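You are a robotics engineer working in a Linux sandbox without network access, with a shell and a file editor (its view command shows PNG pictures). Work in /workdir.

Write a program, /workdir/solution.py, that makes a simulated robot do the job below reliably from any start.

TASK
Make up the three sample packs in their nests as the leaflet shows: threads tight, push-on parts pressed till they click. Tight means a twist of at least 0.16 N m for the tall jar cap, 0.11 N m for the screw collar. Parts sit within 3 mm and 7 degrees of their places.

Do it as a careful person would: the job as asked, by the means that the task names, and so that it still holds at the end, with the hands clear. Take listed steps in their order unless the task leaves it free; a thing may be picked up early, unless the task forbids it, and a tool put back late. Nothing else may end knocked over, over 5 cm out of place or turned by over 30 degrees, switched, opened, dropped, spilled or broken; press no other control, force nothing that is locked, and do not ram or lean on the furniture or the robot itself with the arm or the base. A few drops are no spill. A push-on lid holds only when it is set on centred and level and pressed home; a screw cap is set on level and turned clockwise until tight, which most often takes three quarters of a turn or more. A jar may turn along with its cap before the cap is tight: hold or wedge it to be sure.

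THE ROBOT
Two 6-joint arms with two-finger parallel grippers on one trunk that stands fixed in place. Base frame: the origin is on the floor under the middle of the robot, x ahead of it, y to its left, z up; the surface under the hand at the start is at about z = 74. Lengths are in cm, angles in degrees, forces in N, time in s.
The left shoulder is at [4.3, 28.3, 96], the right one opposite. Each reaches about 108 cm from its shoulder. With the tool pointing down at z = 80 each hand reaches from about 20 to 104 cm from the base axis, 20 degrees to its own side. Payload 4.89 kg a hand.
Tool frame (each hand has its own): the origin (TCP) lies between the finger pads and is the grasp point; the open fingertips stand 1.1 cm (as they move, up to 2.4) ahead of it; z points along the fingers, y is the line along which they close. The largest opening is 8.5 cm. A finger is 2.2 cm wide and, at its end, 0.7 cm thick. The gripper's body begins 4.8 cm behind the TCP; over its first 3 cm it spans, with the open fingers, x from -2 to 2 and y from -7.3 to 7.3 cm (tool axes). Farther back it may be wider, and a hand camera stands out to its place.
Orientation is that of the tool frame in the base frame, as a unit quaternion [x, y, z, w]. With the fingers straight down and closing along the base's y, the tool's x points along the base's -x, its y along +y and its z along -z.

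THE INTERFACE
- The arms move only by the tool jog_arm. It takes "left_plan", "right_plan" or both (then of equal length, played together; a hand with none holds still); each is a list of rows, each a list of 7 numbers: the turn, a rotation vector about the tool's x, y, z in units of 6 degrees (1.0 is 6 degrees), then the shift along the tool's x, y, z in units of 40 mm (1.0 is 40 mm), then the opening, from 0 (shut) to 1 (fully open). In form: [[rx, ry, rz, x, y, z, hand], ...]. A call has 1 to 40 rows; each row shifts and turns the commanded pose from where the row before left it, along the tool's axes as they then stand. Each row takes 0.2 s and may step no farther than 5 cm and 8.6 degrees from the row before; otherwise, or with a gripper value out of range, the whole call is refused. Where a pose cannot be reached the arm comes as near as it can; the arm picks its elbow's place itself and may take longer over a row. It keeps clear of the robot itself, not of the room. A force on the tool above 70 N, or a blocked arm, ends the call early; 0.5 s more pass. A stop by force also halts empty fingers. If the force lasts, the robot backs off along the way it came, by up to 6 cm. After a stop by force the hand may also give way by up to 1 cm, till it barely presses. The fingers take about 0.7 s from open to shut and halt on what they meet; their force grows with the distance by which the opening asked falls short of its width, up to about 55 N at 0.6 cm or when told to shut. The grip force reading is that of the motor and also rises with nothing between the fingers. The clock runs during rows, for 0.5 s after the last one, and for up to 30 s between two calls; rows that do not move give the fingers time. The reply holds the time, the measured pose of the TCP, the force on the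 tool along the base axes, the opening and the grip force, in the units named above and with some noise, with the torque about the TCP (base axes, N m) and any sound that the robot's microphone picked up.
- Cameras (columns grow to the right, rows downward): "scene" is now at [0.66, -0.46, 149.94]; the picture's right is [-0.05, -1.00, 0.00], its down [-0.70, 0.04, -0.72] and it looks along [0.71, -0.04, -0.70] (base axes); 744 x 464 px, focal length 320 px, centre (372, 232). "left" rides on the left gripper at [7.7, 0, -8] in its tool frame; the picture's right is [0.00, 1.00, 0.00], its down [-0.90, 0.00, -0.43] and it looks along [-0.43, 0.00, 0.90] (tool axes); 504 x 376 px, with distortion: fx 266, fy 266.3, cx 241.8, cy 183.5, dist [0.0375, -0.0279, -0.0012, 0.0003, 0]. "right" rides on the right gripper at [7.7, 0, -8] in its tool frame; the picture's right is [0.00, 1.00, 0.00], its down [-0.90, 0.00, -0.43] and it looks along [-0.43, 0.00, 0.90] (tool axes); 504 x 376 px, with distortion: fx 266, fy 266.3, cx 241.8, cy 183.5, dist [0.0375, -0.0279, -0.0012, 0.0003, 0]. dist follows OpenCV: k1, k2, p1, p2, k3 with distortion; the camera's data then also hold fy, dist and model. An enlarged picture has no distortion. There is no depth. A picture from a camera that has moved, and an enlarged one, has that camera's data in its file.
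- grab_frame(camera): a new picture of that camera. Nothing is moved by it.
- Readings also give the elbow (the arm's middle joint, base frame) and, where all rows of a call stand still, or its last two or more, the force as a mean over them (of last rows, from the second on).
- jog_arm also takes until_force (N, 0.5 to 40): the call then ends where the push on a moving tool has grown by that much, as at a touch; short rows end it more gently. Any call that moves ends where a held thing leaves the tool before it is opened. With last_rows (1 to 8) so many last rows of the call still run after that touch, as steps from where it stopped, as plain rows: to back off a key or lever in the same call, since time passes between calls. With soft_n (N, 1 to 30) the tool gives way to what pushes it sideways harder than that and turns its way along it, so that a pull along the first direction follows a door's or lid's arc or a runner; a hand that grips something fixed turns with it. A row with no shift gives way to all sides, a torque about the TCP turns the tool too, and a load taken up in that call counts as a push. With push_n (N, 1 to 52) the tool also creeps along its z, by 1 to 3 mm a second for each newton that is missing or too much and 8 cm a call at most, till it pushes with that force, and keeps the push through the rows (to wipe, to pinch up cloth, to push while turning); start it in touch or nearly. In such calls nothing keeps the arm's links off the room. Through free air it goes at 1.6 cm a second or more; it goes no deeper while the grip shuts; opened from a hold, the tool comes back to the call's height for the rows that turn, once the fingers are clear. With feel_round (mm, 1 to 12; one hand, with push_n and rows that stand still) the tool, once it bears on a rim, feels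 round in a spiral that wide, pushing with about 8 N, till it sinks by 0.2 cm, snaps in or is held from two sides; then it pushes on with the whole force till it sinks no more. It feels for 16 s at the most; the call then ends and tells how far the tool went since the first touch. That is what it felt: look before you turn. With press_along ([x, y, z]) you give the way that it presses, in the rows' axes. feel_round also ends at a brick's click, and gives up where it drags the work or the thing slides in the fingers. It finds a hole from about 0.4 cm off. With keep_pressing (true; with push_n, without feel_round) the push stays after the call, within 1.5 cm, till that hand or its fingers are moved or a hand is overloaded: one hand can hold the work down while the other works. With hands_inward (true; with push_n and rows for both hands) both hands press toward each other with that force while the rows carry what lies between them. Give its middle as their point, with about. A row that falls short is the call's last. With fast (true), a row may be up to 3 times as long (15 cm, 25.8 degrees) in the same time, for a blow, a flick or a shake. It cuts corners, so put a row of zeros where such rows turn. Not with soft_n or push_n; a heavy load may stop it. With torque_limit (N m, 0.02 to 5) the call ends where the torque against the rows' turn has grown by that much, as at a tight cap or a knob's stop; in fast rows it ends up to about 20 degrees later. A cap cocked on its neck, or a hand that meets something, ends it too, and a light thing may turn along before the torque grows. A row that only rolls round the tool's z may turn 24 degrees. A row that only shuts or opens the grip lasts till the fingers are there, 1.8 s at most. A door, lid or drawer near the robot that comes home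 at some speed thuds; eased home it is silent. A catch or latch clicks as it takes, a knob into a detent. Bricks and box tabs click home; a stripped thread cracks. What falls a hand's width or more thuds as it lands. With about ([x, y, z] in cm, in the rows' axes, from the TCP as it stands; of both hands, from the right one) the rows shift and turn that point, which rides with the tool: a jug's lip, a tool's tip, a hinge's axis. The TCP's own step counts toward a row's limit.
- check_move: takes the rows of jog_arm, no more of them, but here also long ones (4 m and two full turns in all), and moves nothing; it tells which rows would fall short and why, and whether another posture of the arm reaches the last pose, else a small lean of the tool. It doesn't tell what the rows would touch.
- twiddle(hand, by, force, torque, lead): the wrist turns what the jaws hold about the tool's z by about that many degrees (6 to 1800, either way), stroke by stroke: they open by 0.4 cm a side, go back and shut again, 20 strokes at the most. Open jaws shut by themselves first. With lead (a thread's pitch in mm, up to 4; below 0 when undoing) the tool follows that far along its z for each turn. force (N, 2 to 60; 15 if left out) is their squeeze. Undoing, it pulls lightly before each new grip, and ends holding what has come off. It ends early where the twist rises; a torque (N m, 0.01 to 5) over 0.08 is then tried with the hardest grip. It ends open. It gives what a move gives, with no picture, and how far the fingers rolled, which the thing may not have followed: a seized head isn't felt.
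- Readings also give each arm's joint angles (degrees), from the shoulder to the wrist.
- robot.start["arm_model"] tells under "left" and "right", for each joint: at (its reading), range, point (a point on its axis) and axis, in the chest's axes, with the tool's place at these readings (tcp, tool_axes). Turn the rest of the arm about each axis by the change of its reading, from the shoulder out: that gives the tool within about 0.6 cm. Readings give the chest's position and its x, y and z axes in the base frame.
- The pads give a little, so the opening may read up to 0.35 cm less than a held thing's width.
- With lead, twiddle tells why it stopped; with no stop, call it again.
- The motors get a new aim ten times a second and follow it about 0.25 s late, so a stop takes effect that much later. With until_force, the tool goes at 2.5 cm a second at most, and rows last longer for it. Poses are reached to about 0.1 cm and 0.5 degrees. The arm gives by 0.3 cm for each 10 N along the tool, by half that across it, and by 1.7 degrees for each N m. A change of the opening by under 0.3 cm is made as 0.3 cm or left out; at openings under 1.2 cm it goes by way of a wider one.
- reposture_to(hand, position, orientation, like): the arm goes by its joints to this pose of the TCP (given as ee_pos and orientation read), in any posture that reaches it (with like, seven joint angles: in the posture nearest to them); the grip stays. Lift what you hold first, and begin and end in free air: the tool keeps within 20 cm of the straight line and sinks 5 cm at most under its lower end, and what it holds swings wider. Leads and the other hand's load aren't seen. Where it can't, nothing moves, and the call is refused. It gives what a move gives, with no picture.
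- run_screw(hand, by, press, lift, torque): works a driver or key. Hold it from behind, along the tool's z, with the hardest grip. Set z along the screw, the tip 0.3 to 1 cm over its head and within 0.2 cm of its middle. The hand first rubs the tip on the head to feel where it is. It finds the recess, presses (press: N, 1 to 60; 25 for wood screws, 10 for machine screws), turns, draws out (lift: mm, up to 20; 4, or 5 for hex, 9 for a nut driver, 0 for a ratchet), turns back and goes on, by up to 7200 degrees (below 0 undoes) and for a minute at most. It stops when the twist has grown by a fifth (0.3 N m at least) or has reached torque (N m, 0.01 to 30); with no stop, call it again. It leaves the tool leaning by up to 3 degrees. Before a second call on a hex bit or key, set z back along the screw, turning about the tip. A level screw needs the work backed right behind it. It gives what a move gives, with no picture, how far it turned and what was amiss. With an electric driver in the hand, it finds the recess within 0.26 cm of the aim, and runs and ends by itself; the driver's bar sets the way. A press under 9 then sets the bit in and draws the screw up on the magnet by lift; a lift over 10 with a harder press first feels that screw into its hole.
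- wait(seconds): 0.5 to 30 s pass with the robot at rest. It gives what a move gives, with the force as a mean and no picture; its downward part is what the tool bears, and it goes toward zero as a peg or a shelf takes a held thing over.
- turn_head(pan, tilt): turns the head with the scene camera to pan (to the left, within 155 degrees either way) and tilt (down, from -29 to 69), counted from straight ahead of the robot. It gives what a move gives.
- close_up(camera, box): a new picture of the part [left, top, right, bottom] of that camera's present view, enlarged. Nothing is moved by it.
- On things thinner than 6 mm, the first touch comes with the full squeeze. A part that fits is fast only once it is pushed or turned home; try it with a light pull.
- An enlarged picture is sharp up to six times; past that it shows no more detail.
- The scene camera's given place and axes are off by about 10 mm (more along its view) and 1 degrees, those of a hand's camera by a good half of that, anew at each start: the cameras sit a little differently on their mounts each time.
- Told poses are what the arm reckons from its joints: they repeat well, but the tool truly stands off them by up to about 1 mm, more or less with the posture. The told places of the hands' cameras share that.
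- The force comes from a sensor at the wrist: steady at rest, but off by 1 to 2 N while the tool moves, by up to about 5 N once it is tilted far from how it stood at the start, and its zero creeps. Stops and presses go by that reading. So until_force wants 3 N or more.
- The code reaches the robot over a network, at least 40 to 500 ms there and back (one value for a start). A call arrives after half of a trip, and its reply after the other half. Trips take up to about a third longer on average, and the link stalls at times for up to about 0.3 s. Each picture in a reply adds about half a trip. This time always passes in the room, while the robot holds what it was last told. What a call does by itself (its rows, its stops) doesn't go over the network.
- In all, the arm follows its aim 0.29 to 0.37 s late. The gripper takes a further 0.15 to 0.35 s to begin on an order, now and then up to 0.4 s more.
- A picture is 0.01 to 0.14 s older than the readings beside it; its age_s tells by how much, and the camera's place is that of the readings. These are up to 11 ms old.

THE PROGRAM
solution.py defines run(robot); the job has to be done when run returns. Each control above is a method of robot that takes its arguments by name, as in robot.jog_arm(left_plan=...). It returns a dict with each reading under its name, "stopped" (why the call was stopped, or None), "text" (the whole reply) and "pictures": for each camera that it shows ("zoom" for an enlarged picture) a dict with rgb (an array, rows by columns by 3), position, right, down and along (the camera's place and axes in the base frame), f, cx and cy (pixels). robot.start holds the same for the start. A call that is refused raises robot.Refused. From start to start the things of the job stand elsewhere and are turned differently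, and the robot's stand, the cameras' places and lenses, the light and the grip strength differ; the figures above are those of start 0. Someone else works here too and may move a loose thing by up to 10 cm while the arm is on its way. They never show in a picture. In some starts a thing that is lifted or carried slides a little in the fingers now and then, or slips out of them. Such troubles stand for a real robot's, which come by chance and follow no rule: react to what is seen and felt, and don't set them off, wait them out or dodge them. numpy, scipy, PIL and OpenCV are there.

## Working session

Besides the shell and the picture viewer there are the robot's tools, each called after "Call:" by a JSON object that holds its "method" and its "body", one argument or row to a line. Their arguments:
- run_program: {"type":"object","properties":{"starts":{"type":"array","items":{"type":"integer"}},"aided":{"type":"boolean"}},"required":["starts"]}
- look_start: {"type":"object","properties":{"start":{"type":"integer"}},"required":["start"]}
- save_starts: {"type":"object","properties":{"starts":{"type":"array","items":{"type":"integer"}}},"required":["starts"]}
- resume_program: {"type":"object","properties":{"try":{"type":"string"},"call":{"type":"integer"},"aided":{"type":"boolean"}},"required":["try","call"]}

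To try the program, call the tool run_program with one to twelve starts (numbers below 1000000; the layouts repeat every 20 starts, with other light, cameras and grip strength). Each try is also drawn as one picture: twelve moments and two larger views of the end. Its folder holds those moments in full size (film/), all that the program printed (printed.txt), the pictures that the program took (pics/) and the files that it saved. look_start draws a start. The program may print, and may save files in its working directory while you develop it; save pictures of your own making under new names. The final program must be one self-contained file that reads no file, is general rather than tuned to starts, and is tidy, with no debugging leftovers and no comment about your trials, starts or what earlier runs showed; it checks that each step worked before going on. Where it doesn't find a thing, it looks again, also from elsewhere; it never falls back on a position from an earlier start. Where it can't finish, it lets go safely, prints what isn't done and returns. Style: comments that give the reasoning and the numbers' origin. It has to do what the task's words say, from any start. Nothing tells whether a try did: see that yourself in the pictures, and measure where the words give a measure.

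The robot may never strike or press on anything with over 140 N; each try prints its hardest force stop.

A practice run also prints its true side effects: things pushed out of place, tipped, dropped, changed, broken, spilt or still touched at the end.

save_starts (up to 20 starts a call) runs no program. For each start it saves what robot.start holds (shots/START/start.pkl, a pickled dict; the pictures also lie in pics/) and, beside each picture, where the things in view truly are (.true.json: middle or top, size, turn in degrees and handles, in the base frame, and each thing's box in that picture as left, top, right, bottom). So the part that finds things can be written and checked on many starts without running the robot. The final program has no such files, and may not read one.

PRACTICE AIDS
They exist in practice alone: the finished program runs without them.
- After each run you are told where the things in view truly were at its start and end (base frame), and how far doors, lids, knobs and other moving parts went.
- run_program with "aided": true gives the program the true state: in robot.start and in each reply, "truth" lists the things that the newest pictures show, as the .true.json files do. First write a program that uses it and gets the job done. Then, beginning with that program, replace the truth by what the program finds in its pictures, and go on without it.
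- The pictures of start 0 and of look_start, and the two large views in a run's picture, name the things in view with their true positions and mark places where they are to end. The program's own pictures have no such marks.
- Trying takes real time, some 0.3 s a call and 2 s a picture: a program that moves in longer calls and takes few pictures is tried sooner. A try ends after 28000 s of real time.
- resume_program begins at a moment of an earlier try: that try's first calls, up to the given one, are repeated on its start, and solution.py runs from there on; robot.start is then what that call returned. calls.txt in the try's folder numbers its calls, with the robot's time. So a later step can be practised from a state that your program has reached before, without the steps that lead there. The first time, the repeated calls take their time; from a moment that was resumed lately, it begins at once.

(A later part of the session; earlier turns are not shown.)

```bash
cd /workdir && wc -l src/*.py dev/* && cat dev/mk.sh && cat src/a_geom.py src/b_parts.py
```

```text
   218 src/a_geom.py
   158 src/b_parts.py
   266 src/c_view.py
   202 src/d_arm.py
   217 src/e_bench.py
   629 src/f_job.py
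    25 dev/c1.py
    17 dev/c2.py
     7 dev/c3.py
    33 dev/drop.py
     7 dev/ed.py
    53 dev/exp1.py
    63 dev/lib0.py
    50 dev/load.py
     5 dev/mk.sh
    17 dev/mont.py
    40 dev/plans.py
    54 dev/refine.py
    73 dev/replay.py
     7 dev/screwlog.py
    10 dev/screws.py
    65 dev/shapefit.py
    13 dev/slides.py
   149 dev/vis.py
   135 dev/wrap.py
  2513 total
#!/bin/bash
# dev build: src + wrapper; "final": src only
cd /workdir
if [ "$1" = final ]; then cat src/[a-z]_*.py > solution.py; else cat src/[a-z]_*.py dev/wrap.py $1 > solution.py; fi
python3 -c "import ast;ast.parse(open('solution.py').read())" && wc -l solution.py
from dataclasses import dataclass
from itertools import product

import cv2
import numpy as np
from scipy.optimize import least_squares
from scipy.spatial.transform import Rotation

cv2.setNumThreads(1)

# ---------------------------------------------------------------------------
# Poses: 4 x 4 matrices, centimetres and degrees
# ---------------------------------------------------------------------------


def pose(turn=np.eye(3), at=(0, 0, 0)):
    matrix = np.eye(4)
    matrix[:3, :3], matrix[:3, 3] = turn, at
    return matrix


def shift(x=0.0, y=0.0, z=0.0):
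    return pose(at=(x, y, z))


def spin(x=0.0, y=0.0, z=0.0):
    return pose(Rotation.from_rotvec([x, y, z], degrees=True).as_matrix())


def nudge(six):
    """A small pose from three shifts and a rotation vector."""
    return shift(*six[:3]) @ spin(*six[3:])


def inverse(frame):
    return pose(frame[:3, :3].T, -frame[:3, :3].T @ frame[:3, 3])


def apply(frame, points):
    return np.asarray(points, float) @ frame[:3, :3].T + frame[:3, 3]


def rotvec(frame):
    return Rotation.from_matrix(frame[..., :3, :3]).as_rotvec(degrees=True)


def tilt(frame):
    return np.degrees(np.arccos(np.clip(frame[2, 2], -1, 1)))


def yaw(frame):
    """The turn about the vertical that is left once the tilt is taken out."""
    return np.degrees(np.arctan2(frame[1, 0] - frame[0, 1], frame[0, 0] + frame[1, 1]))


def wrap(angle, period=360):
    return (angle + period / 2) % period - period / 2


def apart(one, other):
    return np.linalg.norm(one[:2, 3] - other[:2, 3])


# ---------------------------------------------------------------------------
# Shapes
# ---------------------------------------------------------------------------


class Solid:
    """A turned body, or with `corner` (a radius) a square one, about the z axis.

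    The profile lists (radius, height) counter-clockwise; a third number chamfers that edge.
    """

    CELL = 0.02

    def __init__(self, profile, corner=None, place=np.eye(4)):
        points, creases = [], []
        for i, (r, z, *chamfer) in enumerate(profile):
            here = np.array([r, z], float)
            back, on = (np.array(profile[(i + k) % len(profile)][:2]) - here for k in (-1, 1))
            back, on = back / np.linalg.norm(back), on / np.linalg.norm(on)
            if chamfer:
                points += [here + chamfer[0] * back, here + chamfer[0] * on]
                creases += [False, False]
            else:
                points.append(here)
                creases.append(r > 0 and back[0] * on[1] - back[1] * on[0] < -0.7)
        self.profile = np.array(points + points[:1])
        self.creases, self.place = np.array(creases), place
        radius, self.low = self.profile[:, 0].max(), self.profile[:, 1].min()
        self.flat = 0.0 if corner is None else radius - corner
        if corner is None:
            angles, feet = np.linspace(0, 360, 49), np.zeros((49, 2))
        else:
            side = [(0, u) for u in np.linspace(-1, 1, 8)[:-1]] + [(a, 1) for a in range(0, 90, 18)]
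            ring = [(90 * k + a, apply(spin(z=90 * k), (1, u, 0))[:2]) for k in range(4) for a, u in side]
            angles, feet = (np.array(column) for column in zip(*ring, ring[0]))
        self.out = np.stack([np.cos(np.radians(angles)), np.sin(np.radians(angles))], 1)
        r, z = self.profile.T[:, :, None, None]
        across = feet * np.minimum(r, self.flat) + self.out * np.maximum(r - self.flat, 0)
        self.mesh = np.concatenate([across, z + 0 * across[..., :1]], 2)
        run = np.diff(self.profile, axis=0)
        dr, dz = (run / np.linalg.norm(run, axis=1, keepdims=True)).T[:, :, None, None]
        self.normals = np.concatenate([dz * self.out, -dr + 0 * self.out[:, :1]], 2)
        self.rings = apply(place, self.mesh)
        cells = np.int32(np.round((self.profile - [0, self.low]) / self.CELL)) + [0, 2]
        section = cv2.fillPoly(np.zeros(cells.max(0)[::-1] + 3, np.uint8), [np.int32(cells)], 1)
        self.section = cv2.erode(section, np.ones((3, 3))) > 0

    def contains(self, points):
        points = apply(inverse(self.place), points)
        r = np.linalg.norm(np.maximum(abs(points[..., :2]) - self.flat, 0), axis=-1) + self.flat
        rows, columns = self.section.shape
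        row = np.clip(((points[..., 2] - self.low) / self.CELL + 2.5).astype(int), 0, rows - 1)
        return self.section[row, np.minimum((r / self.CELL + 0.5).astype(int), columns - 1)]

    def edges(self, eye):
        """Points and tangents of the lines that a camera at `eye` sees as edges."""
        facing = ((apply(inverse(self.place), eye) - self.mesh[:-1]) * self.normals).sum(2)
        front, before = facing > 0, np.roll(facing > 0, 1, 0)
        convex = np.cross(np.roll(self.normals[:, 0], 1, 0), self.normals[:, 0])[:, 1:2] < 0
        real = self.profile[:-1, :1] > 0
        rims = (front != before) & convex & real | front & before & self.creases[:, None]
        i, j = np.nonzero(rims[:, :-1])
        points, tangents = [self.mesh[i, j]], [np.c_[-self.out[j, 1], self.out[j, 0], 0 * j]]
        flanks = (front[:, :-1] != front[:, 1:]) & (self.normals[:, :1, 0] > 0.3) & real
        for i, j in zip(*np.nonzero(flanks)):
            share = facing[i, j] / (facing[i, j] - facing[i, j + 1])
            low, high = self.mesh[i:i + 2, j] * (1 - share) + self.mesh[i:i + 2, j + 1] * share
            length = np.linalg.norm(high - low)
            count = int(length / 0.2)
            points.append(low + (np.arange(count)[:, None] + 0.5) / max(count, 1) * (high - low))
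            tangents.append(np.tile((high - low) / length, (count, 1)))
        return apply(self.place, np.vstack(points)), np.vstack(tangents) @ self.place[:3, :3].T


class Shape:
    """A rigid thing made of solids; its origin is the middle of its foot."""

    def __init__(self, *solids):
        self.solids = solids
        self.points = np.vstack([solid.rings[:, ::2].reshape(-1, 3) for solid in solids])
        self.height = self.points[:, 2].max()
        self.middle = np.array([0, 0, self.height / 2])
        self.size = np.linalg.norm(self.points - self.middle, axis=1).max()

    def slices(self, frame):
        """Convex pieces whose union is the shape with its holes filled."""
        for solid in self.solids:
            rings = apply(frame, solid.rings)
            for i in np.nonzero(solid.normals[:, 0, 0] > 0.01)[0]:
                yield rings[i:i + 2].reshape(-1, 3)

    def edges(self, frame, eye):
        local = apply(inverse(frame), eye)
        points, tangents = map(np.vstack, zip(*(solid.edges(local) for solid in self.solids)))
        points, tangents = apply(frame, points), tangents @ frame[:3, :3].T
        seen = ~self.hides(frame, points, eye)
        return points[seen], tangents[seen]

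    def hides(self, frame, points, eye):
        """Which points lie behind the shape: their rays are followed in steps of 1 mm."""
        points, eye = apply(inverse(frame), points), apply(inverse(frame), eye)
        rays = (eye - points) / np.linalg.norm(eye - points, axis=1, keepdims=True)
        nearest = ((self.middle - points) * rays).sum(1)
        steps = np.maximum(nearest[:, None] + np.arange(-self.size, self.size, 0.1), 0.15)
        samples = points[:, None] + rays[:, None] * steps[..., None]
        return np.any([solid.contains(samples).any(1) for solid in self.solids], 0)


class Group:
    """Things that are measured as one, given by their poses on the bench."""

    def __init__(self, things, middle):
        self.things, self.middle = things, middle

    def edges(self, frame, eye):
        found = []
        for thing in self.things:
            points, tangents = thing.shape.edges(frame @ thing.frame, eye)
            hidden = [other.shape.hides(frame @ other.frame, points, eye)
                      for other in self.things if other is not thing]
            seen = ~np.any([np.zeros(len(points), bool)] + hidden, 0)
            found.append((points[seen], tangents[seen]))
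        return tuple(map(np.vstack, zip(*found)))


# The sizes below were measured on the parts with the hand cameras and the jaws.
JAR = Shape(
    Solid([(0, 0), (2.6, 0, 0.15), (2.6, 3.67, 0.13), (0, 3.67)], corner=0.87),
    Solid([(1.92, 3.0), (2.3, 3.0), (2.3, 4.7), (1.92, 4.7, 0.05)]))
POD = Shape(Solid([(0, 0), (1.9, 0, 0.2), (1.9, 4.2), (2.19, 4.2), (2.19, 4.4, 0.04),
                   (1.6, 4.4, 0.06), (1.6, 3.3), (0, 3.3)]))
DISC = Shape(Solid([(0, 0), (1.57, 0, 0.12), (1.57, 0.63), (2.15, 0.63), (2.15, 0.87),
                    (0.7, 0.87), (0.7, 2.0, 0.09), (0, 2.0)]))
CAP = Shape(Solid([(0, 2.8), (2.38, 2.8), (2.38, 0, 0.08), (2.74, 0, 0.05), (2.74, 3.12, 0.13), (0, 3.12)]))
BOTTLE = Shape(
    Solid([(0, 0), (1.9, 0, 0.17), (1.9, 6.4, 0.15), (0, 6.4)], corner=0.72),
    Solid([(0.8, 6.0), (1.17, 6.0), (1.17, 8.0, 0.09), (0.8, 8.0, 0.08)]))
PUMP_HEAD = [(0.65, 6.7), (0.65, 8.1, 0.08), (0.3, 8.1), (0.3, 9.0, 0.08), (0, 9.0)]
DIP_PUMP = Shape(Solid([(0, 0), (0.25, 0, 0.08), (0.25, 3.6), (0.77, 4.5), (0.77, 6.5), (1.11, 6.5),
                        (1.11, 6.7, 0.04), *PUMP_HEAD]))
COLLAR = Shape(Solid([(0.7, 1.6), (1.27, 1.6), (1.27, 0, 0.06), (1.55, 0, 0.05), (1.55, 1.9, 0.1), (0.7, 1.9)]))
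SPOUT = Shape(
    Solid([(0, 1.0), (0.35, 1.0), (0.35, 0, 0.08), (0.93, 0, 0.04), (0.93, 2.0, 0.13), (0, 2.0)]),
    Solid([(0, 0.6), (0.32, 0.6), (0.32, 2.61, 0.07), (0, 2.61)], 0.12, shift(z=1.55) @ spin(y=-90)))
BARREL = Shape(Solid([(0, 0), (1.7, 0, 0.1), (1.7, 7.8, 0.05), (1.4, 7.8, 0.05), (1.4, 0.4), (0, 0.4)]))
PISTON = Shape(Solid([(0, 0), (1.31, 0, 0.18), (1.31, 1.6, 0.12), (0, 1.6)]))
AIR_PUMP = Shape(Solid([(0, 0), (1.31, 0, 0.13), (1.31, 1.0), (1.69, 1.0), (1.69, 2.0), (1.37, 2.0),
                        (1.37, 2.9, 0.09), (0.34, 2.9), (0.34, 3.7, 0.09), (0, 3.7)]))
ACTUATOR = Shape(Solid([(0, 1.0), (0.35, 1.0), (0.35, 0, 0.08), (1.1, 0, 0.05), (1.1, 1.63, 0.15), (0, 1.63)]))
OVERCAP = Shape(Solid([(0, 2.9), (1.44, 2.9), (1.44, 0, 0.05), (1.73, 0), (1.73, 3.1, 0.12), (0, 3.1)]))
STAND = Shape(Solid([(0, 0), (2.7, 0), (2.7, 0.4, 0.05), (1.25, 0.4), (1.25, 6.0), (1.1, 6.0), (1.1, 7.2),
                     (0, 7.2)]))
# The pump hangs in its stand with its foot 0.7 cm up; its head adds to the stand's outline.
HUNG = shift(z=0.7)
FULL_STAND = Shape(*STAND.solids, Solid([(0, 6.7), *PUMP_HEAD], place=HUNG))


class Fixture(Shape):
    """Three blocks on a plate, along y; x points away from the robot."""

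    PITCH, TOP, FLOOR = 8.6, 3.0, 1.4

    def __init__(self):
        block = [(0, 0), (3.7, 0), (3.7, self.TOP, 0.1), (0, self.TOP)]
        plate = [(0, 0), (4.3, 0), (4.3, 0.8), (0, 0.8)]
        super().__init__(*[Solid(block, 1.05, shift(y=k * self.PITCH)) for k in (1, 0, -1)],
                         *[Solid(plate, 0.1, shift(y=y)) for y in (10.2, 3.4, -3.4, -10.2)])
        # White on white, only the feet of the chamfers round blocks and pockets show well.
        points, tangents = [], []
        for k, pocket in zip((1, 0, -1), ((2.64, 0.0), (1.93, 0.0), (1.735, None))):
            for (half, corner), z in (((3.7, 1.05), self.TOP - 0.1), (pocket, self.TOP - 0.15)):
                ring = Solid([(0, 0), (half, 0), (half, z), (0, z)], corner)
                off_corner = np.linalg.norm(ring.rings[2, :, :2], axis=1) < 1.38 * half
                points.append(ring.rings[2, off_corner] + [0, k * self.PITCH, 0])
                tangents.append(np.cross([0, 0, 1], ring.normals[1, off_corner]))
        self.lines = np.vstack(points), np.vstack(tangents)

    def edges(self, frame, eye):
        return apply(frame, self.lines[0]), self.lines[1] @ frame[:3, :3].T


class Board(Shape):
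    """The leaflet: 42 cm wide, its top 26.5 cm up and 18.6 cm back. The origin is on its lower edge."""

    def __init__(self):
        self.rungs = np.array([[(18.6 * t, y, 26.5 * t) for y in (-21, 21)] for t in np.linspace(0, 1, 20)])
        self.height, self.middle, self.size = 26.5, self.rungs.mean((0, 1)), 26.5

    def slices(self, frame):
        for i in range(len(self.rungs) - 1):
            strip = self.rungs[i:i + 2].reshape(-1, 3)
            yield apply(frame, np.vstack([strip, strip * [1, 1, 0]]))


# Colours as log(red / green), log(blue / green) and log(brightness), each less the mat's, which
# takes out light and colour cast. Lit faces, shaded faces and glare have an entry each.
COLOURS = {
    "mat": [(0, 0, 0), (0.01, 0, -0.5)],
    "white": [(0.25, 0.105, 0.5), (0.21, 0.13, -0.2)],
    "paper": [(0.28, 0.05, 0.45), (0.26, 0.04, -0.1)],
    "pink": [(0.52, 0.11, 0.1), (0.75, 0.11, -0.8)],
    "gold": [(0.38, -0.42, 0.2), (0.14, -0.5, -0.4), (0.32, -0.17, 0.9)],
    "brown": [(0.65, -0.25, -0.7), (0.8, -0.45, -0.2), (0.5, -0.12, -0.9)],
    "teal": [(-0.45, 0.02, 0)],
    "sky": [(-0.01, 0.22, -0.1)],
    "blue": [(-0.02, 0.42, 0)],
    "navy": [(-0.25, 0.7, -0.2), (0, 0.62, 0.2)],
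    "black": [(0.1, 0.12, -1.25)],
}
PALE = ("white", "paper")
PLAIN_MAT = np.array([-0.30, -0.08, 4.75])  # in plain light; white lies twice as far off as any cast moves it
TABLE = 74.0


@dataclass(eq=False)
class Thing:
    """Something on the bench, and what is known of it."""

    name: str
    shape: Shape
    colours: tuple            # what it mostly shows
    extras: tuple = ()        # what it shows in places: label, glare, shade
    period: int = 0           # degrees of turn after which its outline repeats; 0 if it is round
    frame: np.ndarray = None  # its pose, as last seen
    upset: bool = False       # it fell or was knocked, and may no longer be upright

    def lying(self, turn):
        """Turned this way, and lowered until it touches z = 0, with its middle over the origin."""
        drop = -apply(turn, self.shape.points - self.shape.middle)[:, 2].min()
        return shift(z=drop) @ turn @ shift(*-self.shape.middle)

    def rests(self):
        """The poses in which it may stand or lie on the mat, over the bench's origin."""
        # It comes to rest at the tilts where its middle is lowest. A spout can also tip
        # onto its nose, and on its side it rolls by 14 degrees until the nose touches.
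        turns = [(np.eye(4), self.period)]
        for side in (14, 166, 90) if self.period == 360 else (0,):
            tilted = [spin(x=angle) @ spin(z=side) for angle in range(0, 183, 2) if self.upset]
            drops = [apply(self.lying(turn), self.shape.middle)[2] for turn in tilted]
            turns += [(turn, 360 if tilt(turn) < 179 else self.period)
                      for turn, before, drop, after in zip(tilted[1:], drops, drops[1:], drops[2:])
                      if before >= drop < after]
        return [shift(z=TABLE) @ spin(z=angle) @ self.lying(turn)
                for turn, period in turns for angle in range(0, period or 1, 15)]


@dataclass(eq=False)
class Part(Thing):
    """A part of a pack. Its label or spout is on its -x side, so that it fits with the fixture's yaw."""

    nest: int = 0             # 1, 0 or -1: the fixture's left, middle or right pocket
    seat: float = 0.0         # height of its foot over the pocket's floor, once fitted
    entry: float = 0.0        # how far above that its foot passes the rim that takes it
    width: float = 0.0        # across the place where it is held
    bite: float = 0.0         # height of the fingertips over its foot
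    short: float = 0.0        # how far above its seat it is when the hand meets resistance
    clicks: bool = False
    twist: float = 0.0        # N m that make its thread tight
    label: tuple = ()         # lower edge, upper edge and half width of its label
    front_known: bool = False
    home: bool = False        # the hand felt it click or go tight
    fitted: bool = False

    def grip(self, turn, lean=0, back=0.0):
        """The tool's pose in the part's frame, and the width between the pads.

        A leaning hand holds the part where it is widest, or the pads' corners would meet that rim first.
        The held place lies 0.8 cm up the pads, less `back`.
        """
        place, width = (0, 0, self.bite + 0.8), self.width
        if lean:
            points = apply(spin(z=-turn), self.shape.points)
            touched = [points[across > across.max() - 0.03] for across in (points[:, 1], -points[:, 1])]
            low, high = np.max([p.min(0) for p in touched], 0), np.min([p.max(0) for p in touched], 0)
            place, width = (*(low + high)[:2] / 2, np.clip(place[2], low[2], high[2])), np.ptp(points[:, 1])
        return spin(z=turn) @ shift(*place) @ spin(y=lean) @ DOWN @ shift(z=0.8 - back - tip(width)), width


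def leaflet_parts():
    """The parts in the order of the leaflet's steps 2 to 6."""
    return [
        Part("square jar", JAR, ("pink",), ("brown", "black"), 90,
             nest=1, seat=0.0, entry=1.6, width=5.2, bite=2.2, label=(1.9, 3.1, 1.3)),
        Part("square bottle", BOTTLE, ("brown",), PALE + ("black", "pink", "gold"), 90,
             nest=0, seat=0.0, entry=1.6, width=3.8, bite=4.5, label=(3.1, 5.3, 1.1)),
        Part("airless barrel", BARREL, ("sky",), PALE + ("blue",),
             nest=-1, seat=0.0, entry=1.6, width=3.4, bite=5.0, label=(4.4, 6.2, 1.55)),

        # The pod and the piston are let go as the fingertips meet the rim, and slide down alone.
        Part("refill pod", POD, ("teal",), PALE,
             nest=1, seat=0.6, entry=4.1, width=4.38, bite=3.4, short=0.7),
        Part("dip tube pump", DIP_PUMP, PALE,
             nest=0, seat=1.5, entry=6.5, width=1.3, bite=6.95),
        Part("follower piston", PISTON, ("navy",), ("blue",),
             nest=-1, seat=0.4, entry=7.4, width=2.64, bite=0.7, short=6.7),

        Part("sealing disc", DISC, PALE,
             nest=1, seat=4.35, entry=0.65, width=1.38, bite=1.08),
        Part("screw collar", COLLAR, ("gold",), PALE + ("brown", "black"),
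             nest=0, seat=6.66, entry=3.85, width=3.1, bite=0.55, short=0.6, twist=0.11),
        Part("airless pump", AIR_PUMP, PALE, ("sky", "black"),
             nest=-1, seat=6.8, entry=1.0, width=3.4, bite=1.2, short=0.14, clicks=True),

        Part("tall jar cap", CAP, ("gold",), PALE + ("brown",),
             nest=1, seat=3.7, entry=2.65, width=5.5, bite=0.8, short=0.5, twist=0.16),
        Part("spout head", SPOUT, ("black",), (), 360,
             nest=0, seat=9.6, entry=0.9, width=1.9, bite=0.45, short=0.7, clicks=True),
        Part("airless actuator", ACTUATOR, PALE,
             nest=-1, seat=9.7, entry=0.8, width=2.2, bite=0.35, short=0.65, clicks=True),

        Part("blue overcap", OVERCAP, ("blue",), ("sky", "navy"),
             nest=-1, seat=8.8, entry=2.5, width=3.46, bite=0.8, short=0.13, clicks=True),
    ]
```

```bash
cd /workdir && cat src/c_view.py src/d_arm.py
```

```text
# ---------------------------------------------------------------------------
# Pictures
# ---------------------------------------------------------------------------


def paint(image, corners, value):
    """Fills the convex hull of some pixel positions."""
    corners = np.int32(np.round(np.clip(corners, -9000, 9000) * 4))
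    cv2.fillConvexPoly(image, cv2.convexHull(corners), value, shift=2)


def grow(mask, pixels):
    size = 2 * max(int(round(pixels)), 1) + 1
    return cv2.dilate(mask, cv2.getStructuringElement(cv2.MORPH_ELLIPSE, (size, size)))


class View:
    """A picture without distortion, the pose of its camera, and where it tells nothing."""

    def __init__(self, picture, frame, mat=PLAIN_MAT):
        self.frame, self.focal, self.mat = frame, picture["f"], mat
        self.centre = np.array([picture["cx"], picture["cy"]]) - 0.5
        self.rgb = cv2.GaussianBlur(picture["rgb"].astype(np.float32), (0, 0), 1.0)
        # The root evens out the grain between bright and dark.
        self.tones = np.sqrt(self.rgb + 8)
        self.blind = np.zeros(self.rgb.shape[:2], np.uint8)
        self.names = self.name_colours()

    @property
    def eye(self):
        return self.frame[:3, 3]

    def name_colours(self):
        red, green, blue = np.log(self.rgb + 6).transpose(2, 0, 1)
        colour = np.dstack([red - green, blue - green, (red + green + blue) / 3])
        # The mat is the cluster nearest to its colour so far, if it fills a tenth of the picture.
        some = colour[::4, ::4].reshape(-1, 3)
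        for radius in (0.14, 0.10, 0.06):
            near = (np.linalg.norm(some[:, :2] - self.mat[:2], axis=1) < radius) & (some[:, 2] > 3.9)
            if near.mean() > 0.1:
                self.mat = np.median(some[near], axis=0)
        # Shading changes brightness far more than hue, so brightness counts a quarter.
        weight = np.float32([1, 1, 0.25])
        colour = (colour - np.float32(self.mat)) * weight
        kinds, samples = zip(*[(k, c) for k, name in enumerate(COLOURS) for c in COLOURS[name]])
        samples = np.float32(samples) * weight
        return np.uint8(kinds)[(colour @ samples.T - (samples ** 2).sum(1) / 2).argmax(2)]

    def showing(self, colours):
        return np.array([name in colours for name in COLOURS])[self.names] & (self.blind == 0)

    def project(self, points, frame=None):
        local = apply(inverse(self.frame if frame is None else frame), points)
        return self.focal * local[..., :2] / np.maximum(local[..., 2:], 0.5) + self.centre

    def scale(self, point):
        """Pixels per centimetre at a point."""
        return self.focal / max((point - self.eye) @ self.frame[:3, 2], 0.5)

    def on_level(self, pixel, z):
        ray = self.frame[:3, :3] @ [*(pixel - self.centre) / self.focal, 1]
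        return self.eye + ray * (z - self.eye[2]) / min(ray[2], -1e-3)

    def pick(self, image, pixels, outside=0):
        column, row = np.moveaxis(np.int32(np.round(np.clip(pixels, -1, 9000))), -1, 0)
        rows, columns = image.shape
        inside = (row >= 0) & (row < rows) & (column >= 0) & (column < columns)
        return np.where(inside, image[row * inside, column * inside], outside)

    def sees(self, points):
        return self.pick(self.blind, self.project(points), 1) == 0

    def tone(self, pixels):
        return cv2.remap(self.tones, np.float32(pixels), None, cv2.INTER_CUBIC,
                         borderMode=cv2.BORDER_REPLICATE)

    def outline(self, pieces, margin):
        """The pixels that some convex pieces cover, with a margin in centimetres."""
        mask, scales = np.zeros_like(self.blind), []
        for piece in pieces:
            paint(mask, self.project(piece), 1)
            scales.append(self.scale(piece.mean(0)))
        return grow(mask, min(margin * min(scales), 25))

    def match(self, thing, frame, reach):
        """Slides the thing's silhouette by up to `reach` cm to where its colours fill it and no more.

        Returns the pose there and a score: 1 for a perfect match, 0 for none.
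        """
        middle = apply(frame, thing.shape.middle)
        scale, pixel = self.scale(middle), self.project(middle)
        outline = [self.project(piece) for piece in thing.shape.slices(frame)]
        rim, reach = max(0.35 * scale, 2), int(reach * scale) + 2
        low = np.int32(np.vstack(outline).min(0) - rim - 2)
        size = np.int32(np.vstack(outline).max(0) + rim + 3) - low
        if size.max() > 1500:
            return frame, 0.0
        inside = np.zeros(size[::-1], np.uint8)
        for piece in outline:
            paint(inside, piece - low, 1)
        ring = grow(inside, rim) - inside
        move = np.float32([[1, 0, reach - low[0]], [0, 1, reach - low[1]]])
        names = cv2.warpAffine(np.where(self.blind, np.uint8(len(COLOURS)), self.names), move,
                               size + 2 * reach, flags=cv2.INTER_NEAREST, borderValue=len(COLOURS))
        score = 0
        # What is hidden counts a little both ways, so a half-hidden thing is a poor match.
        for mask, own, extra, hidden in ((inside, 1, 0.7, 0.3), (ring, -1, -0.3, -0.2)):
            worth = [own if c in thing.colours else extra * (c in thing.extras) for c in COLOURS]
            score = score + cv2.matchTemplate(np.float32(worth + [hidden])[names],
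                                              np.float32(mask / mask.sum()), cv2.TM_CCORR)
        _, best, _, where = cv2.minMaxLoc(score)
        return shift(*self.on_level(pixel + where - reach, middle[2]) - middle) @ frame, best

    def candidates(self, thing, rests):
        """The best pose of a thing, out of those it may rest in, on each patch of its colour."""
        shape, found = thing.shape, []
        patches = cv2.morphologyEx(np.uint8(self.showing(thing.colours)), cv2.MORPH_OPEN, np.ones((3, 3)))
        _, _, stats, middles = cv2.connectedComponentsWithStats(patches)
        for (_, _, width, height, area), pixel in zip(stats[1:], middles[1:]):
            spot = self.on_level(pixel, TABLE + shape.height / 2)
            scale = self.scale(spot)
            if not (25 < spot[0] < 130 and abs(spot[1]) < 80 and 0.2 < area / (shape.size * scale) ** 2 < 40):
                continue
            reach = min(max(width, height) / scale / 2, 15) + shape.size / 2
            tries = []
            for rest in rests:
                x, y, _ = spot - apply(rest, shape.middle)
                tries.append(self.match(thing, shift(x, y) @ rest, reach))
            frame, score = max(tries, key=lambda entry: entry[1])
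            if score > 0.25:
                found.append(self.match(thing, frame, 0.5))
        return found

    def across(self, camera, points, tangents):
        """Pixels of edge points and the unit normals to their edges."""
        pixels = self.project(points, camera)
        along = self.project(points + 0.01 * tangents, camera) - pixels
        return pixels, along[:, ::-1] * [1, -1] / (np.linalg.norm(along, axis=1, keepdims=True) + 1e-9)

    def nearest_edges(self, pixels, normals, reach):
        """The way along each normal to the likeliest edge within `reach` pixels, and how clear it is."""
        steps = np.arange(-reach - 1.5, reach + 1.51, 0.5)
        line = self.tone(pixels[:, None] + steps[:, None] * normals[:, None])
        change = np.linalg.norm(line[:, 4:] - line[:, :-4], axis=2)
        before, here, after, steps = change[:, :-2], change[:, 1:-1], change[:, 2:], steps[3:-3]
        # A strong edge should not win outright over a clear one that is nearer.
        worth = np.minimum(here, 1.2 + 0.2 * here) * (here >= before) * (here > after)
        best = np.arange(len(pixels)), (worth * np.exp(-0.5 * (steps / reach) ** 2)).argmax(1)
        bend = np.minimum(before[best] - 2 * here[best] + after[best], -1e-6)
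        way = steps[best[1]] + np.clip(0.25 * (before[best] - after[best]) / bend, -0.5, 0.5)
        return way, np.clip(worth[best], 0, 1) * (worth[best] > 0.25)

    def side_points(self, part, azimuths, offsets, heights):
        """Points on a part's flank by height and place, and how squarely the camera faces each."""
        local = [[apply(spin(z=a), (-part.width / 2, y, z)) for a, y in zip(azimuths, offsets)] for z in heights]
        points = apply(part.frame, local)
        normals = np.array([part.frame[:3, :3] @ apply(spin(z=a), (-1, 0, 0)) for a in azimuths])
        rays = (self.eye - points) / np.linalg.norm(self.eye - points, axis=2, keepdims=True)
        return points, (rays * normals).sum(2) * self.sees(points)

    def label(self, part):
        """By how much a container's label is turned from its frame's front; None if it does not show."""
        if not part.period:
            return self.label_on_round(part)
        return next((face for face in (0, 90, 180, 270) if self.label_on_face(part, face)), None)

    def label_on_face(self, part, azimuth):
        low, high, half = part.label
        offsets = np.linspace(-half, half, 40)
        points, facing = self.side_points(part, [azimuth] * 40, offsets, np.linspace(low, high, 40))
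        if facing.min() < 0.25:
            return False
        if "paper" in part.extras:
            return self.pick(self.showing(PALE), self.project(points)).mean() > 0.5
        # The jar has only dark print. Its lines dip 9 % below the face's shading, a blank face 0.5 %.
        rows = self.tone(self.project(points)).mean((1, 2))
        smooth = np.polyval(np.polyfit(np.arange(40), rows, 2), np.arange(40))
        return np.ptp(rows / smooth) > 0.04

    def label_on_round(self, part):
        low, high, half = part.label
        azimuths, half = np.arange(360), round(np.degrees(2 * half / part.width))
        points, facing = self.side_points(part, azimuths, 0 * azimuths, np.linspace(low + 0.2, high - 0.2, 24))
        weight = np.clip(5 * facing.min(0) - 0.6, 0, 1)
        red, _, blue = 2 * np.log(np.median(self.tone(self.project(points)), axis=0)).T
        # Against the mat, the paper's red exceeds its blue by about 0.2; the barrel's falls short by 0.2.
        warmth = np.clip(red - blue - self.mat[0] + self.mat[1], -0.2, 0.2)
        inside = (abs(wrap(azimuths[:, None] - azimuths)) < half) @ (weight * (warmth - 0.04))
        rise = (np.roll(warmth, -3) - np.roll(warmth, 3)) * weight
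        edges = np.roll(rise, half) - np.roll(rise, -half)
        middle = (inside + 15 * edges).argmax()
        # Glare makes streaks of a few degrees; some 15 degrees of paper are the label.
        return wrap(middle) if inside[middle] > 1.5 else None


def fit_edges(sights, values, spread, reaches):
    """Robust least squares that lays model edges on picture edges.

    Each sight is a view, edge points, their tangents and the camera's pose as a function of the
    values. `spread` ties the values to zero. Returns the values and the share of points matched.
    """
    # Edge points next to each other err alike, so each counts as if good to 1.5 pixels only.
    tie = np.diag((1.5 / np.asarray(spread)) ** 2)
    for reach in reaches:
        slopes, ways, weights = [], [], []
        for view, points, tangents, camera in sights:
            if len(points) < 15:
                return values, 0.0
            pixels, normals = view.across(camera(values), points, tangents)
            way, weight = view.nearest_edges(pixels, normals, reach)
            slopes.append([((view.project(points, camera(values + step)) - pixels) * normals).sum(1) / 1e-4
                           for step in 1e-4 * np.eye(len(values))])
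            ways.append(way)
            weights.append(weight)
        slopes, ways, weights = np.hstack(slopes), np.hstack(ways), np.hstack(weights)
        change = np.zeros(len(values))
        for slack in (0.6, 0.6, 0.3, 0.3, 0.3):
            trust = weights / (1 + ((ways - change @ slopes) / (0.4 + slack * reach)) ** 2) ** 2
            change = np.linalg.solve((slopes * trust) @ slopes.T + tie, slopes @ (trust * ways) - tie @ values)
        values = values + change
    return values, np.mean((weights > 0) & (abs(ways - change @ slopes) < 0.4 + 0.4 * reach))


def measure(views, shape, frame, spread, axes=np.eye(4), behind=(), tries=500):
    """Fits a shape's edges to some views, starting from `frame`.

    `spread` tells how far off that may be, as shifts along and turns about `axes`;
    `behind` lists things that may hide some of it.
    Returns the pose and the share of the edge points that the pictures bear out.
    """
    spread, middle = np.maximum(spread, 1e-3), apply(frame, shape.middle)
    pivot, scale = pose(axes[:3, :3], middle), views[0].scale(middle)

    def moved(six):
        return pivot @ nudge(six) @ inverse(pivot)

    def sight(view, six):
        points, tangents = shape.edges(moved(six) @ frame, view.eye)
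        seen = view.sees(points)
        for thing in behind:
            seen &= ~thing.shape.hides(thing.frame, points, view.eye)
        back = inverse(moved(six))
        return (view, apply(back, points[seen]), tangents[seen] @ back[:3, :3].T,
                lambda values: inverse(moved(values)) @ view.frame)

    six = np.zeros(6)
    sights = [sight(view, six) for view in views]
    if min(len(points) for _, points, _, _ in sights) < 15:
        return frame, 0.0
    # Trial poses first, so that the fit does not settle on a neighbouring edge.
    scatter = np.random.default_rng(0).standard_normal((tries, 6)) * np.linspace(0, 1.5, tries)[:, None] ** 0.5
    for share, reach in ((1.0, 0.10), (0.35, 0.05)):
        trials = six + share * scatter * spread
        turns = Rotation.from_rotvec(trials[:, 3:], degrees=True).as_matrix().transpose(0, 2, 1)
        worth = -0.004 * ((trials / spread) ** 2).sum(1)
        for view, points, tangents, _ in sights:
            pixels = view.project(apply(pivot, apply(inverse(pivot), points) @ turns + trials[:, None, :3]))
            step = view.across(view.frame, points, tangents)[1] * max(reach * scale, 1.5)
            change = np.linalg.norm(view.tone(pixels + step) - view.tone(pixels - step), axis=2)
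            worth += (change / (change + 1)).mean(1) / len(views)
        six = trials[worth.argmax()]
    for reach in (0.09, 0.05):
        six, share = fit_edges([sight(view, six) for view in views], six, spread, [max(reach * scale, 2.0)] * 2)
    return moved(six) @ frame, share


# ---------------------------------------------------------------------------
# Arms and hands
# ---------------------------------------------------------------------------

DOWN = spin(y=180)  # fingers down, closing along y, the hand's camera on the robot's side
OPEN = 8.5


class Trouble(Exception):
    """A step did not work as it should; it can be tried again after a new look."""


def tip(gap):
    """How far the fingertips stand ahead of the TCP: they swing on links 5.75 cm long."""
    return np.sqrt(5.75 ** 2 - (3.7 - (8.53 - gap) / 2) ** 2) - 3.3


def finger_line(gap):
    """One finger from the pad's tip round its back to the palm, as (half thickness, y, z)."""
    y, z = gap / 2, tip(gap)
    return np.array([(1.1, y, z), (1.1, y + 0.7, z), (1.1, y + 1.35, z - 0.6), (1.15, y + 1.35, z - 4.0),
                     (1.4, y + 3.1, z - 4.6), (1.8, 6.2 + 0.1 * gap, -6.4 - 0.3 * gap), (2.0, 0.0, -8.2)])


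def mirrored(points, sides=(1, -1)):
    return np.vstack([np.asarray(points) * [x, y, 1] for x in (1, -1) for y in sides])


def hand_pieces(gap):
    """The convex pieces of the hand that its own camera sees."""
    line, heel = finger_line(gap), (1.2, gap / 2, tip(gap) - 4.2)
    return [mirrored([*piece, heel], [side]) for piece in (line[:4], line[3:]) for side in (1, -1)] + [
        mirrored([(1.5, 2.0, -4.8), (2.0, 4.2, -8.2)])]


def hand_points(gap):
    """Points on the hand's outside, close enough that no part fits between them."""
    line = finger_line(gap)
    fingers = np.vstack([np.linspace(a, b, int(np.linalg.norm(b - a)) + 2) for a, b in zip(line, line[1:-1])])
    body = [apply(spin(z=a), (3.8, 0, z)) for a in range(0, 360, 30) for z in (-10, -14, -18)]
    # The camera is a 2.4 cm cube on a bracket and may sit 1 cm off; a plug block stands opposite.
    camera = [(x, y, z) for x, z in ((5, -10), (6, -8.5), (7.5, -7.3), (9, -7.3), (10.3, -10), (-3.5, -8.2),
                                     (-5.5, -8.2), (-5.5, -12)) for y in (-1.5, 0, 1.5)]
    return np.vstack([mirrored(fingers), mirrored(fingers * [0, 1, 1])[:2 * len(fingers)],
                      mirrored([(1.5, 0, -4.8), (1.5, 2, -4.8)]), body, camera])


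def camera_frame(picture):
    axes = np.column_stack([picture["right"], picture["down"], picture["along"]])
    return pose(Rotation.from_matrix(axes).as_matrix(), picture["position"])


def enlarge(robot, camera, lens, frame, points):
    """An enlarged picture that takes in these points, as far as the camera's field allows."""
    local = apply(inverse(frame), points)
    pixels = lens["f"] * local[:, :2] / np.maximum(local[:, 2:], 1) + [lens["cx"], lens["cy"]]
    full = np.array(lens["rgb"].shape[1::-1])
    # Past six times an enlargement shows no more.
    size = full * np.clip((np.ptp(pixels, axis=0) / full).max(), 1 / 6, 1)
    corner = np.clip((pixels.min(0) + pixels.max(0) - size) / 2, 0, full - size)
    box = [int(round(value)) for value in (*corner, *corner + size)]
    return robot.close_up(camera=camera, box=box)["pictures"]["zoom"]


class Arm:
    """One arm with its hand and camera. `readings` is shared by both and holds the latest reply."""

    TURNING = [0, 1, 3, 4, 5, 6]  # the third of the seven told joints is a dummy

    def __init__(self, robot, readings, side):
        self.robot, self.readings, self.side = robot, readings, side
        self.sign = 1 if side == "left" else -1
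        model = robot.start["arm_model"][side]
        chest = pose(np.transpose(robot.start["chest axes"]), robot.start["chest position"])
        self.home, self.home_frame = np.array(model["at"])[self.TURNING], self.frame
        self.hinges = apply(chest, model["point"])[self.TURNING]
        self.axes = np.array(model["axis"])[self.TURNING] @ chest[:3, :3].T
        # Near their ends joints leave no room to correct; a straight elbow also moves in jerks.
        self.limits = np.array(model["range"])[self.TURNING] + [8, -8]
        self.lens = robot.start["pictures"][side]
        self.mount = inverse(self.frame) @ camera_frame(self.lens)
        self.mat = PLAIN_MAT
        self.opening = OPEN
        self.clicked = False
        self.load = None  # the part in the hand
        self.hold = None  # its pose in the tool's frame
        self.width = 0.0  # the gap that the fingers shut to on it

    def read(self, name):
        return np.array(self.readings[f"{self.side}_{name}"])

    @property
    def frame(self):
        return pose(Rotation.from_quat(self.read("orientation")).as_matrix(), self.read("ee_pos"))

    @property
    def joints(self):
        return self.read("joint angles")[self.TURNING]

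    def forward(self, joints):
        """Tool poses, joint positions and joint axes for rows of joint angles."""
        moved, hinges, axes = np.tile(np.eye(4), (len(joints), 1, 1)), [], []
        for hinge, axis, angles in zip(self.hinges, self.axes, (joints - self.home).T):
            hinges.append(moved[:, :3, :3] @ hinge + moved[:, :3, 3])
            axes.append(moved[:, :3, :3] @ axis)
            turn = np.tile(np.eye(4), (len(joints), 1, 1))
            turn[:, :3, :3] = Rotation.from_rotvec(np.outer(angles, axis), degrees=True).as_matrix()
            moved = moved @ shift(*hinge) @ turn @ shift(*-hinge)
        return moved @ self.home_frame, np.stack(hinges, 1), np.stack(axes, 1)

    def solve(self, frames):
        """Joint angles for tool poses, in the posture that the arm began in, and which are in reach."""
        frames = np.asarray(frames)
        joints = np.tile(self.home, (len(frames), 1))
        # The last joint starts out where it would stand for a tool that points straight down.
        joints[:, 5] += self.axes[5, 2] * np.array([yaw(f @ inverse(self.home_frame)) for f in frames])
        for _ in range(16):
            reached, hinges, axes = self.forward(joints)
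            miss = frames[:, :3, 3] - reached[:, :3, 3]
            # A turn of one radian weighs like 25 cm, the length of the hand.
            miss = np.c_[miss, 25 * np.radians(rotvec(frames @ np.linalg.inv(reached)))]
            slopes = np.concatenate([np.cross(axes, reached[:, None, :3, 3] - hinges), 25 * axes], 2)
            step = np.linalg.solve(slopes @ slopes.transpose(0, 2, 1) + np.eye(6), slopes @ miss[..., None])
            step = np.degrees(step[..., 0])
            joints += step / np.maximum(abs(step).max(1, keepdims=True) / 25, 1)
            joints[:, 2] = np.maximum(joints[:, 2], 5)
        joints[:, 5] = wrap(joints[:, 5])
        within = ((joints > self.limits[:, 0]) & (joints < self.limits[:, 1])).all(1)
        return joints, within & (np.linalg.norm(miss, axis=1) < 0.05)

    def outside(self, frames, joints, points):
        """These points of the hand, and the undersides of the wrist's housings, at each pose."""
        hand = points @ frames[:, :3, :3].transpose(0, 2, 1) + frames[:, None, :3, 3]
        housing = np.array([(0, 0, -6.5)] + [apply(spin(z=a), (7, 0, -3)) for a in range(0, 360, 60)])
        wrist = self.forward(joints)[1][:, 3:, None] + housing
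        return np.concatenate([hand, wrist.reshape(len(frames), -1, 3)], 1)

    def jog(self, rows, **options):
        plan = [[*map(float, row), float(self.opening / OPEN)] for row in rows]
        self.readings.update(self.robot.jog_arm(**{f"{self.side}_plan": plan}, **options))
        self.clicked |= any(sound in self.readings["text"] for sound in ("snap", "click"))
        if self.load and self.read("finger_gap") < self.width - 0.4:
            raise Trouble(f"the {self.load.name} has slipped")
        return self.readings["stopped"]

    def rest(self, rows, **options):
        return self.jog([[0] * 6] * rows, **options)

    def jaws(self, opening):
        self.opening = min(opening, OPEN)
        self.rest(1)

    def follow(self, frames, step=4.8, **options):
        """Straight lines through the poses; a pose given twice makes a row of rest.

        Returns why the arm was stopped, or None.
        """
        while frames:
            track = [self.frame]
            for goal in frames:
                here = track[-1]
                turn, way = rotvec(inverse(here) @ goal), goal[:3, 3] - here[:3, 3]
                count = int(max(np.linalg.norm(way) / step, np.linalg.norm(turn) / 8.4)) + 1
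                track += [shift(*way * k / count) @ here @ spin(*turn * k / count) for k in range(1, count + 1)]
            moves = [inverse(a) @ b for a, b in zip(track, track[1:41])]
            stopped = self.jog([[*rotvec(move) / 6, *move[:3, 3] / 4] for move in moves], **options)
            if stopped:
                return stopped
            frames = track[41:]
        return None

    def miss(self, goal):
        """How far the fingers are from a pose; a degree counts as the 0.1 cm it makes over their length."""
        error = inverse(goal) @ self.frame
        return max(np.linalg.norm(error[:3, 3]), 0.1 * np.linalg.norm(rotvec(error)))

    def move(self, frames, step=4.8):
        """Goes through the poses and comes to rest at the last."""
        stopped = self.follow([*frames, frames[-1], frames[-1]], step)
        if self.miss(frames[-1]) > 0.6:
            if stopped:
                self.follow([shift(z=3) @ self.frame], step=1.0)
            raise Trouble(f"the {self.side} arm did not get where it should")

    def trim(self, goal):
        """A move ends within some 0.1 cm; a second small one halves that."""
        for _ in range(3):
            if self.miss(goal) > 0.06:
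                self.follow([goal, goal], step=1.0)

    def look(self, points, margin):
        """A view of these points and `margin` cm round them."""
        camera = self.frame @ self.mount
        around = margin * np.array([camera[:3, 0], -camera[:3, 0], camera[:3, 1], -camera[:3, 1]])
        points = (np.reshape(points, (-1, 1, 3)) + around).reshape(-1, 3)
        view = View(enlarge(self.robot, self.side, self.lens, camera, points), camera, self.mat)
        self.mat = view.mat
        pieces = hand_pieces(float(self.read("finger_gap")))
        view.blind |= view.outline([apply(self.frame, piece) for piece in pieces], 0.2)
        return view
```

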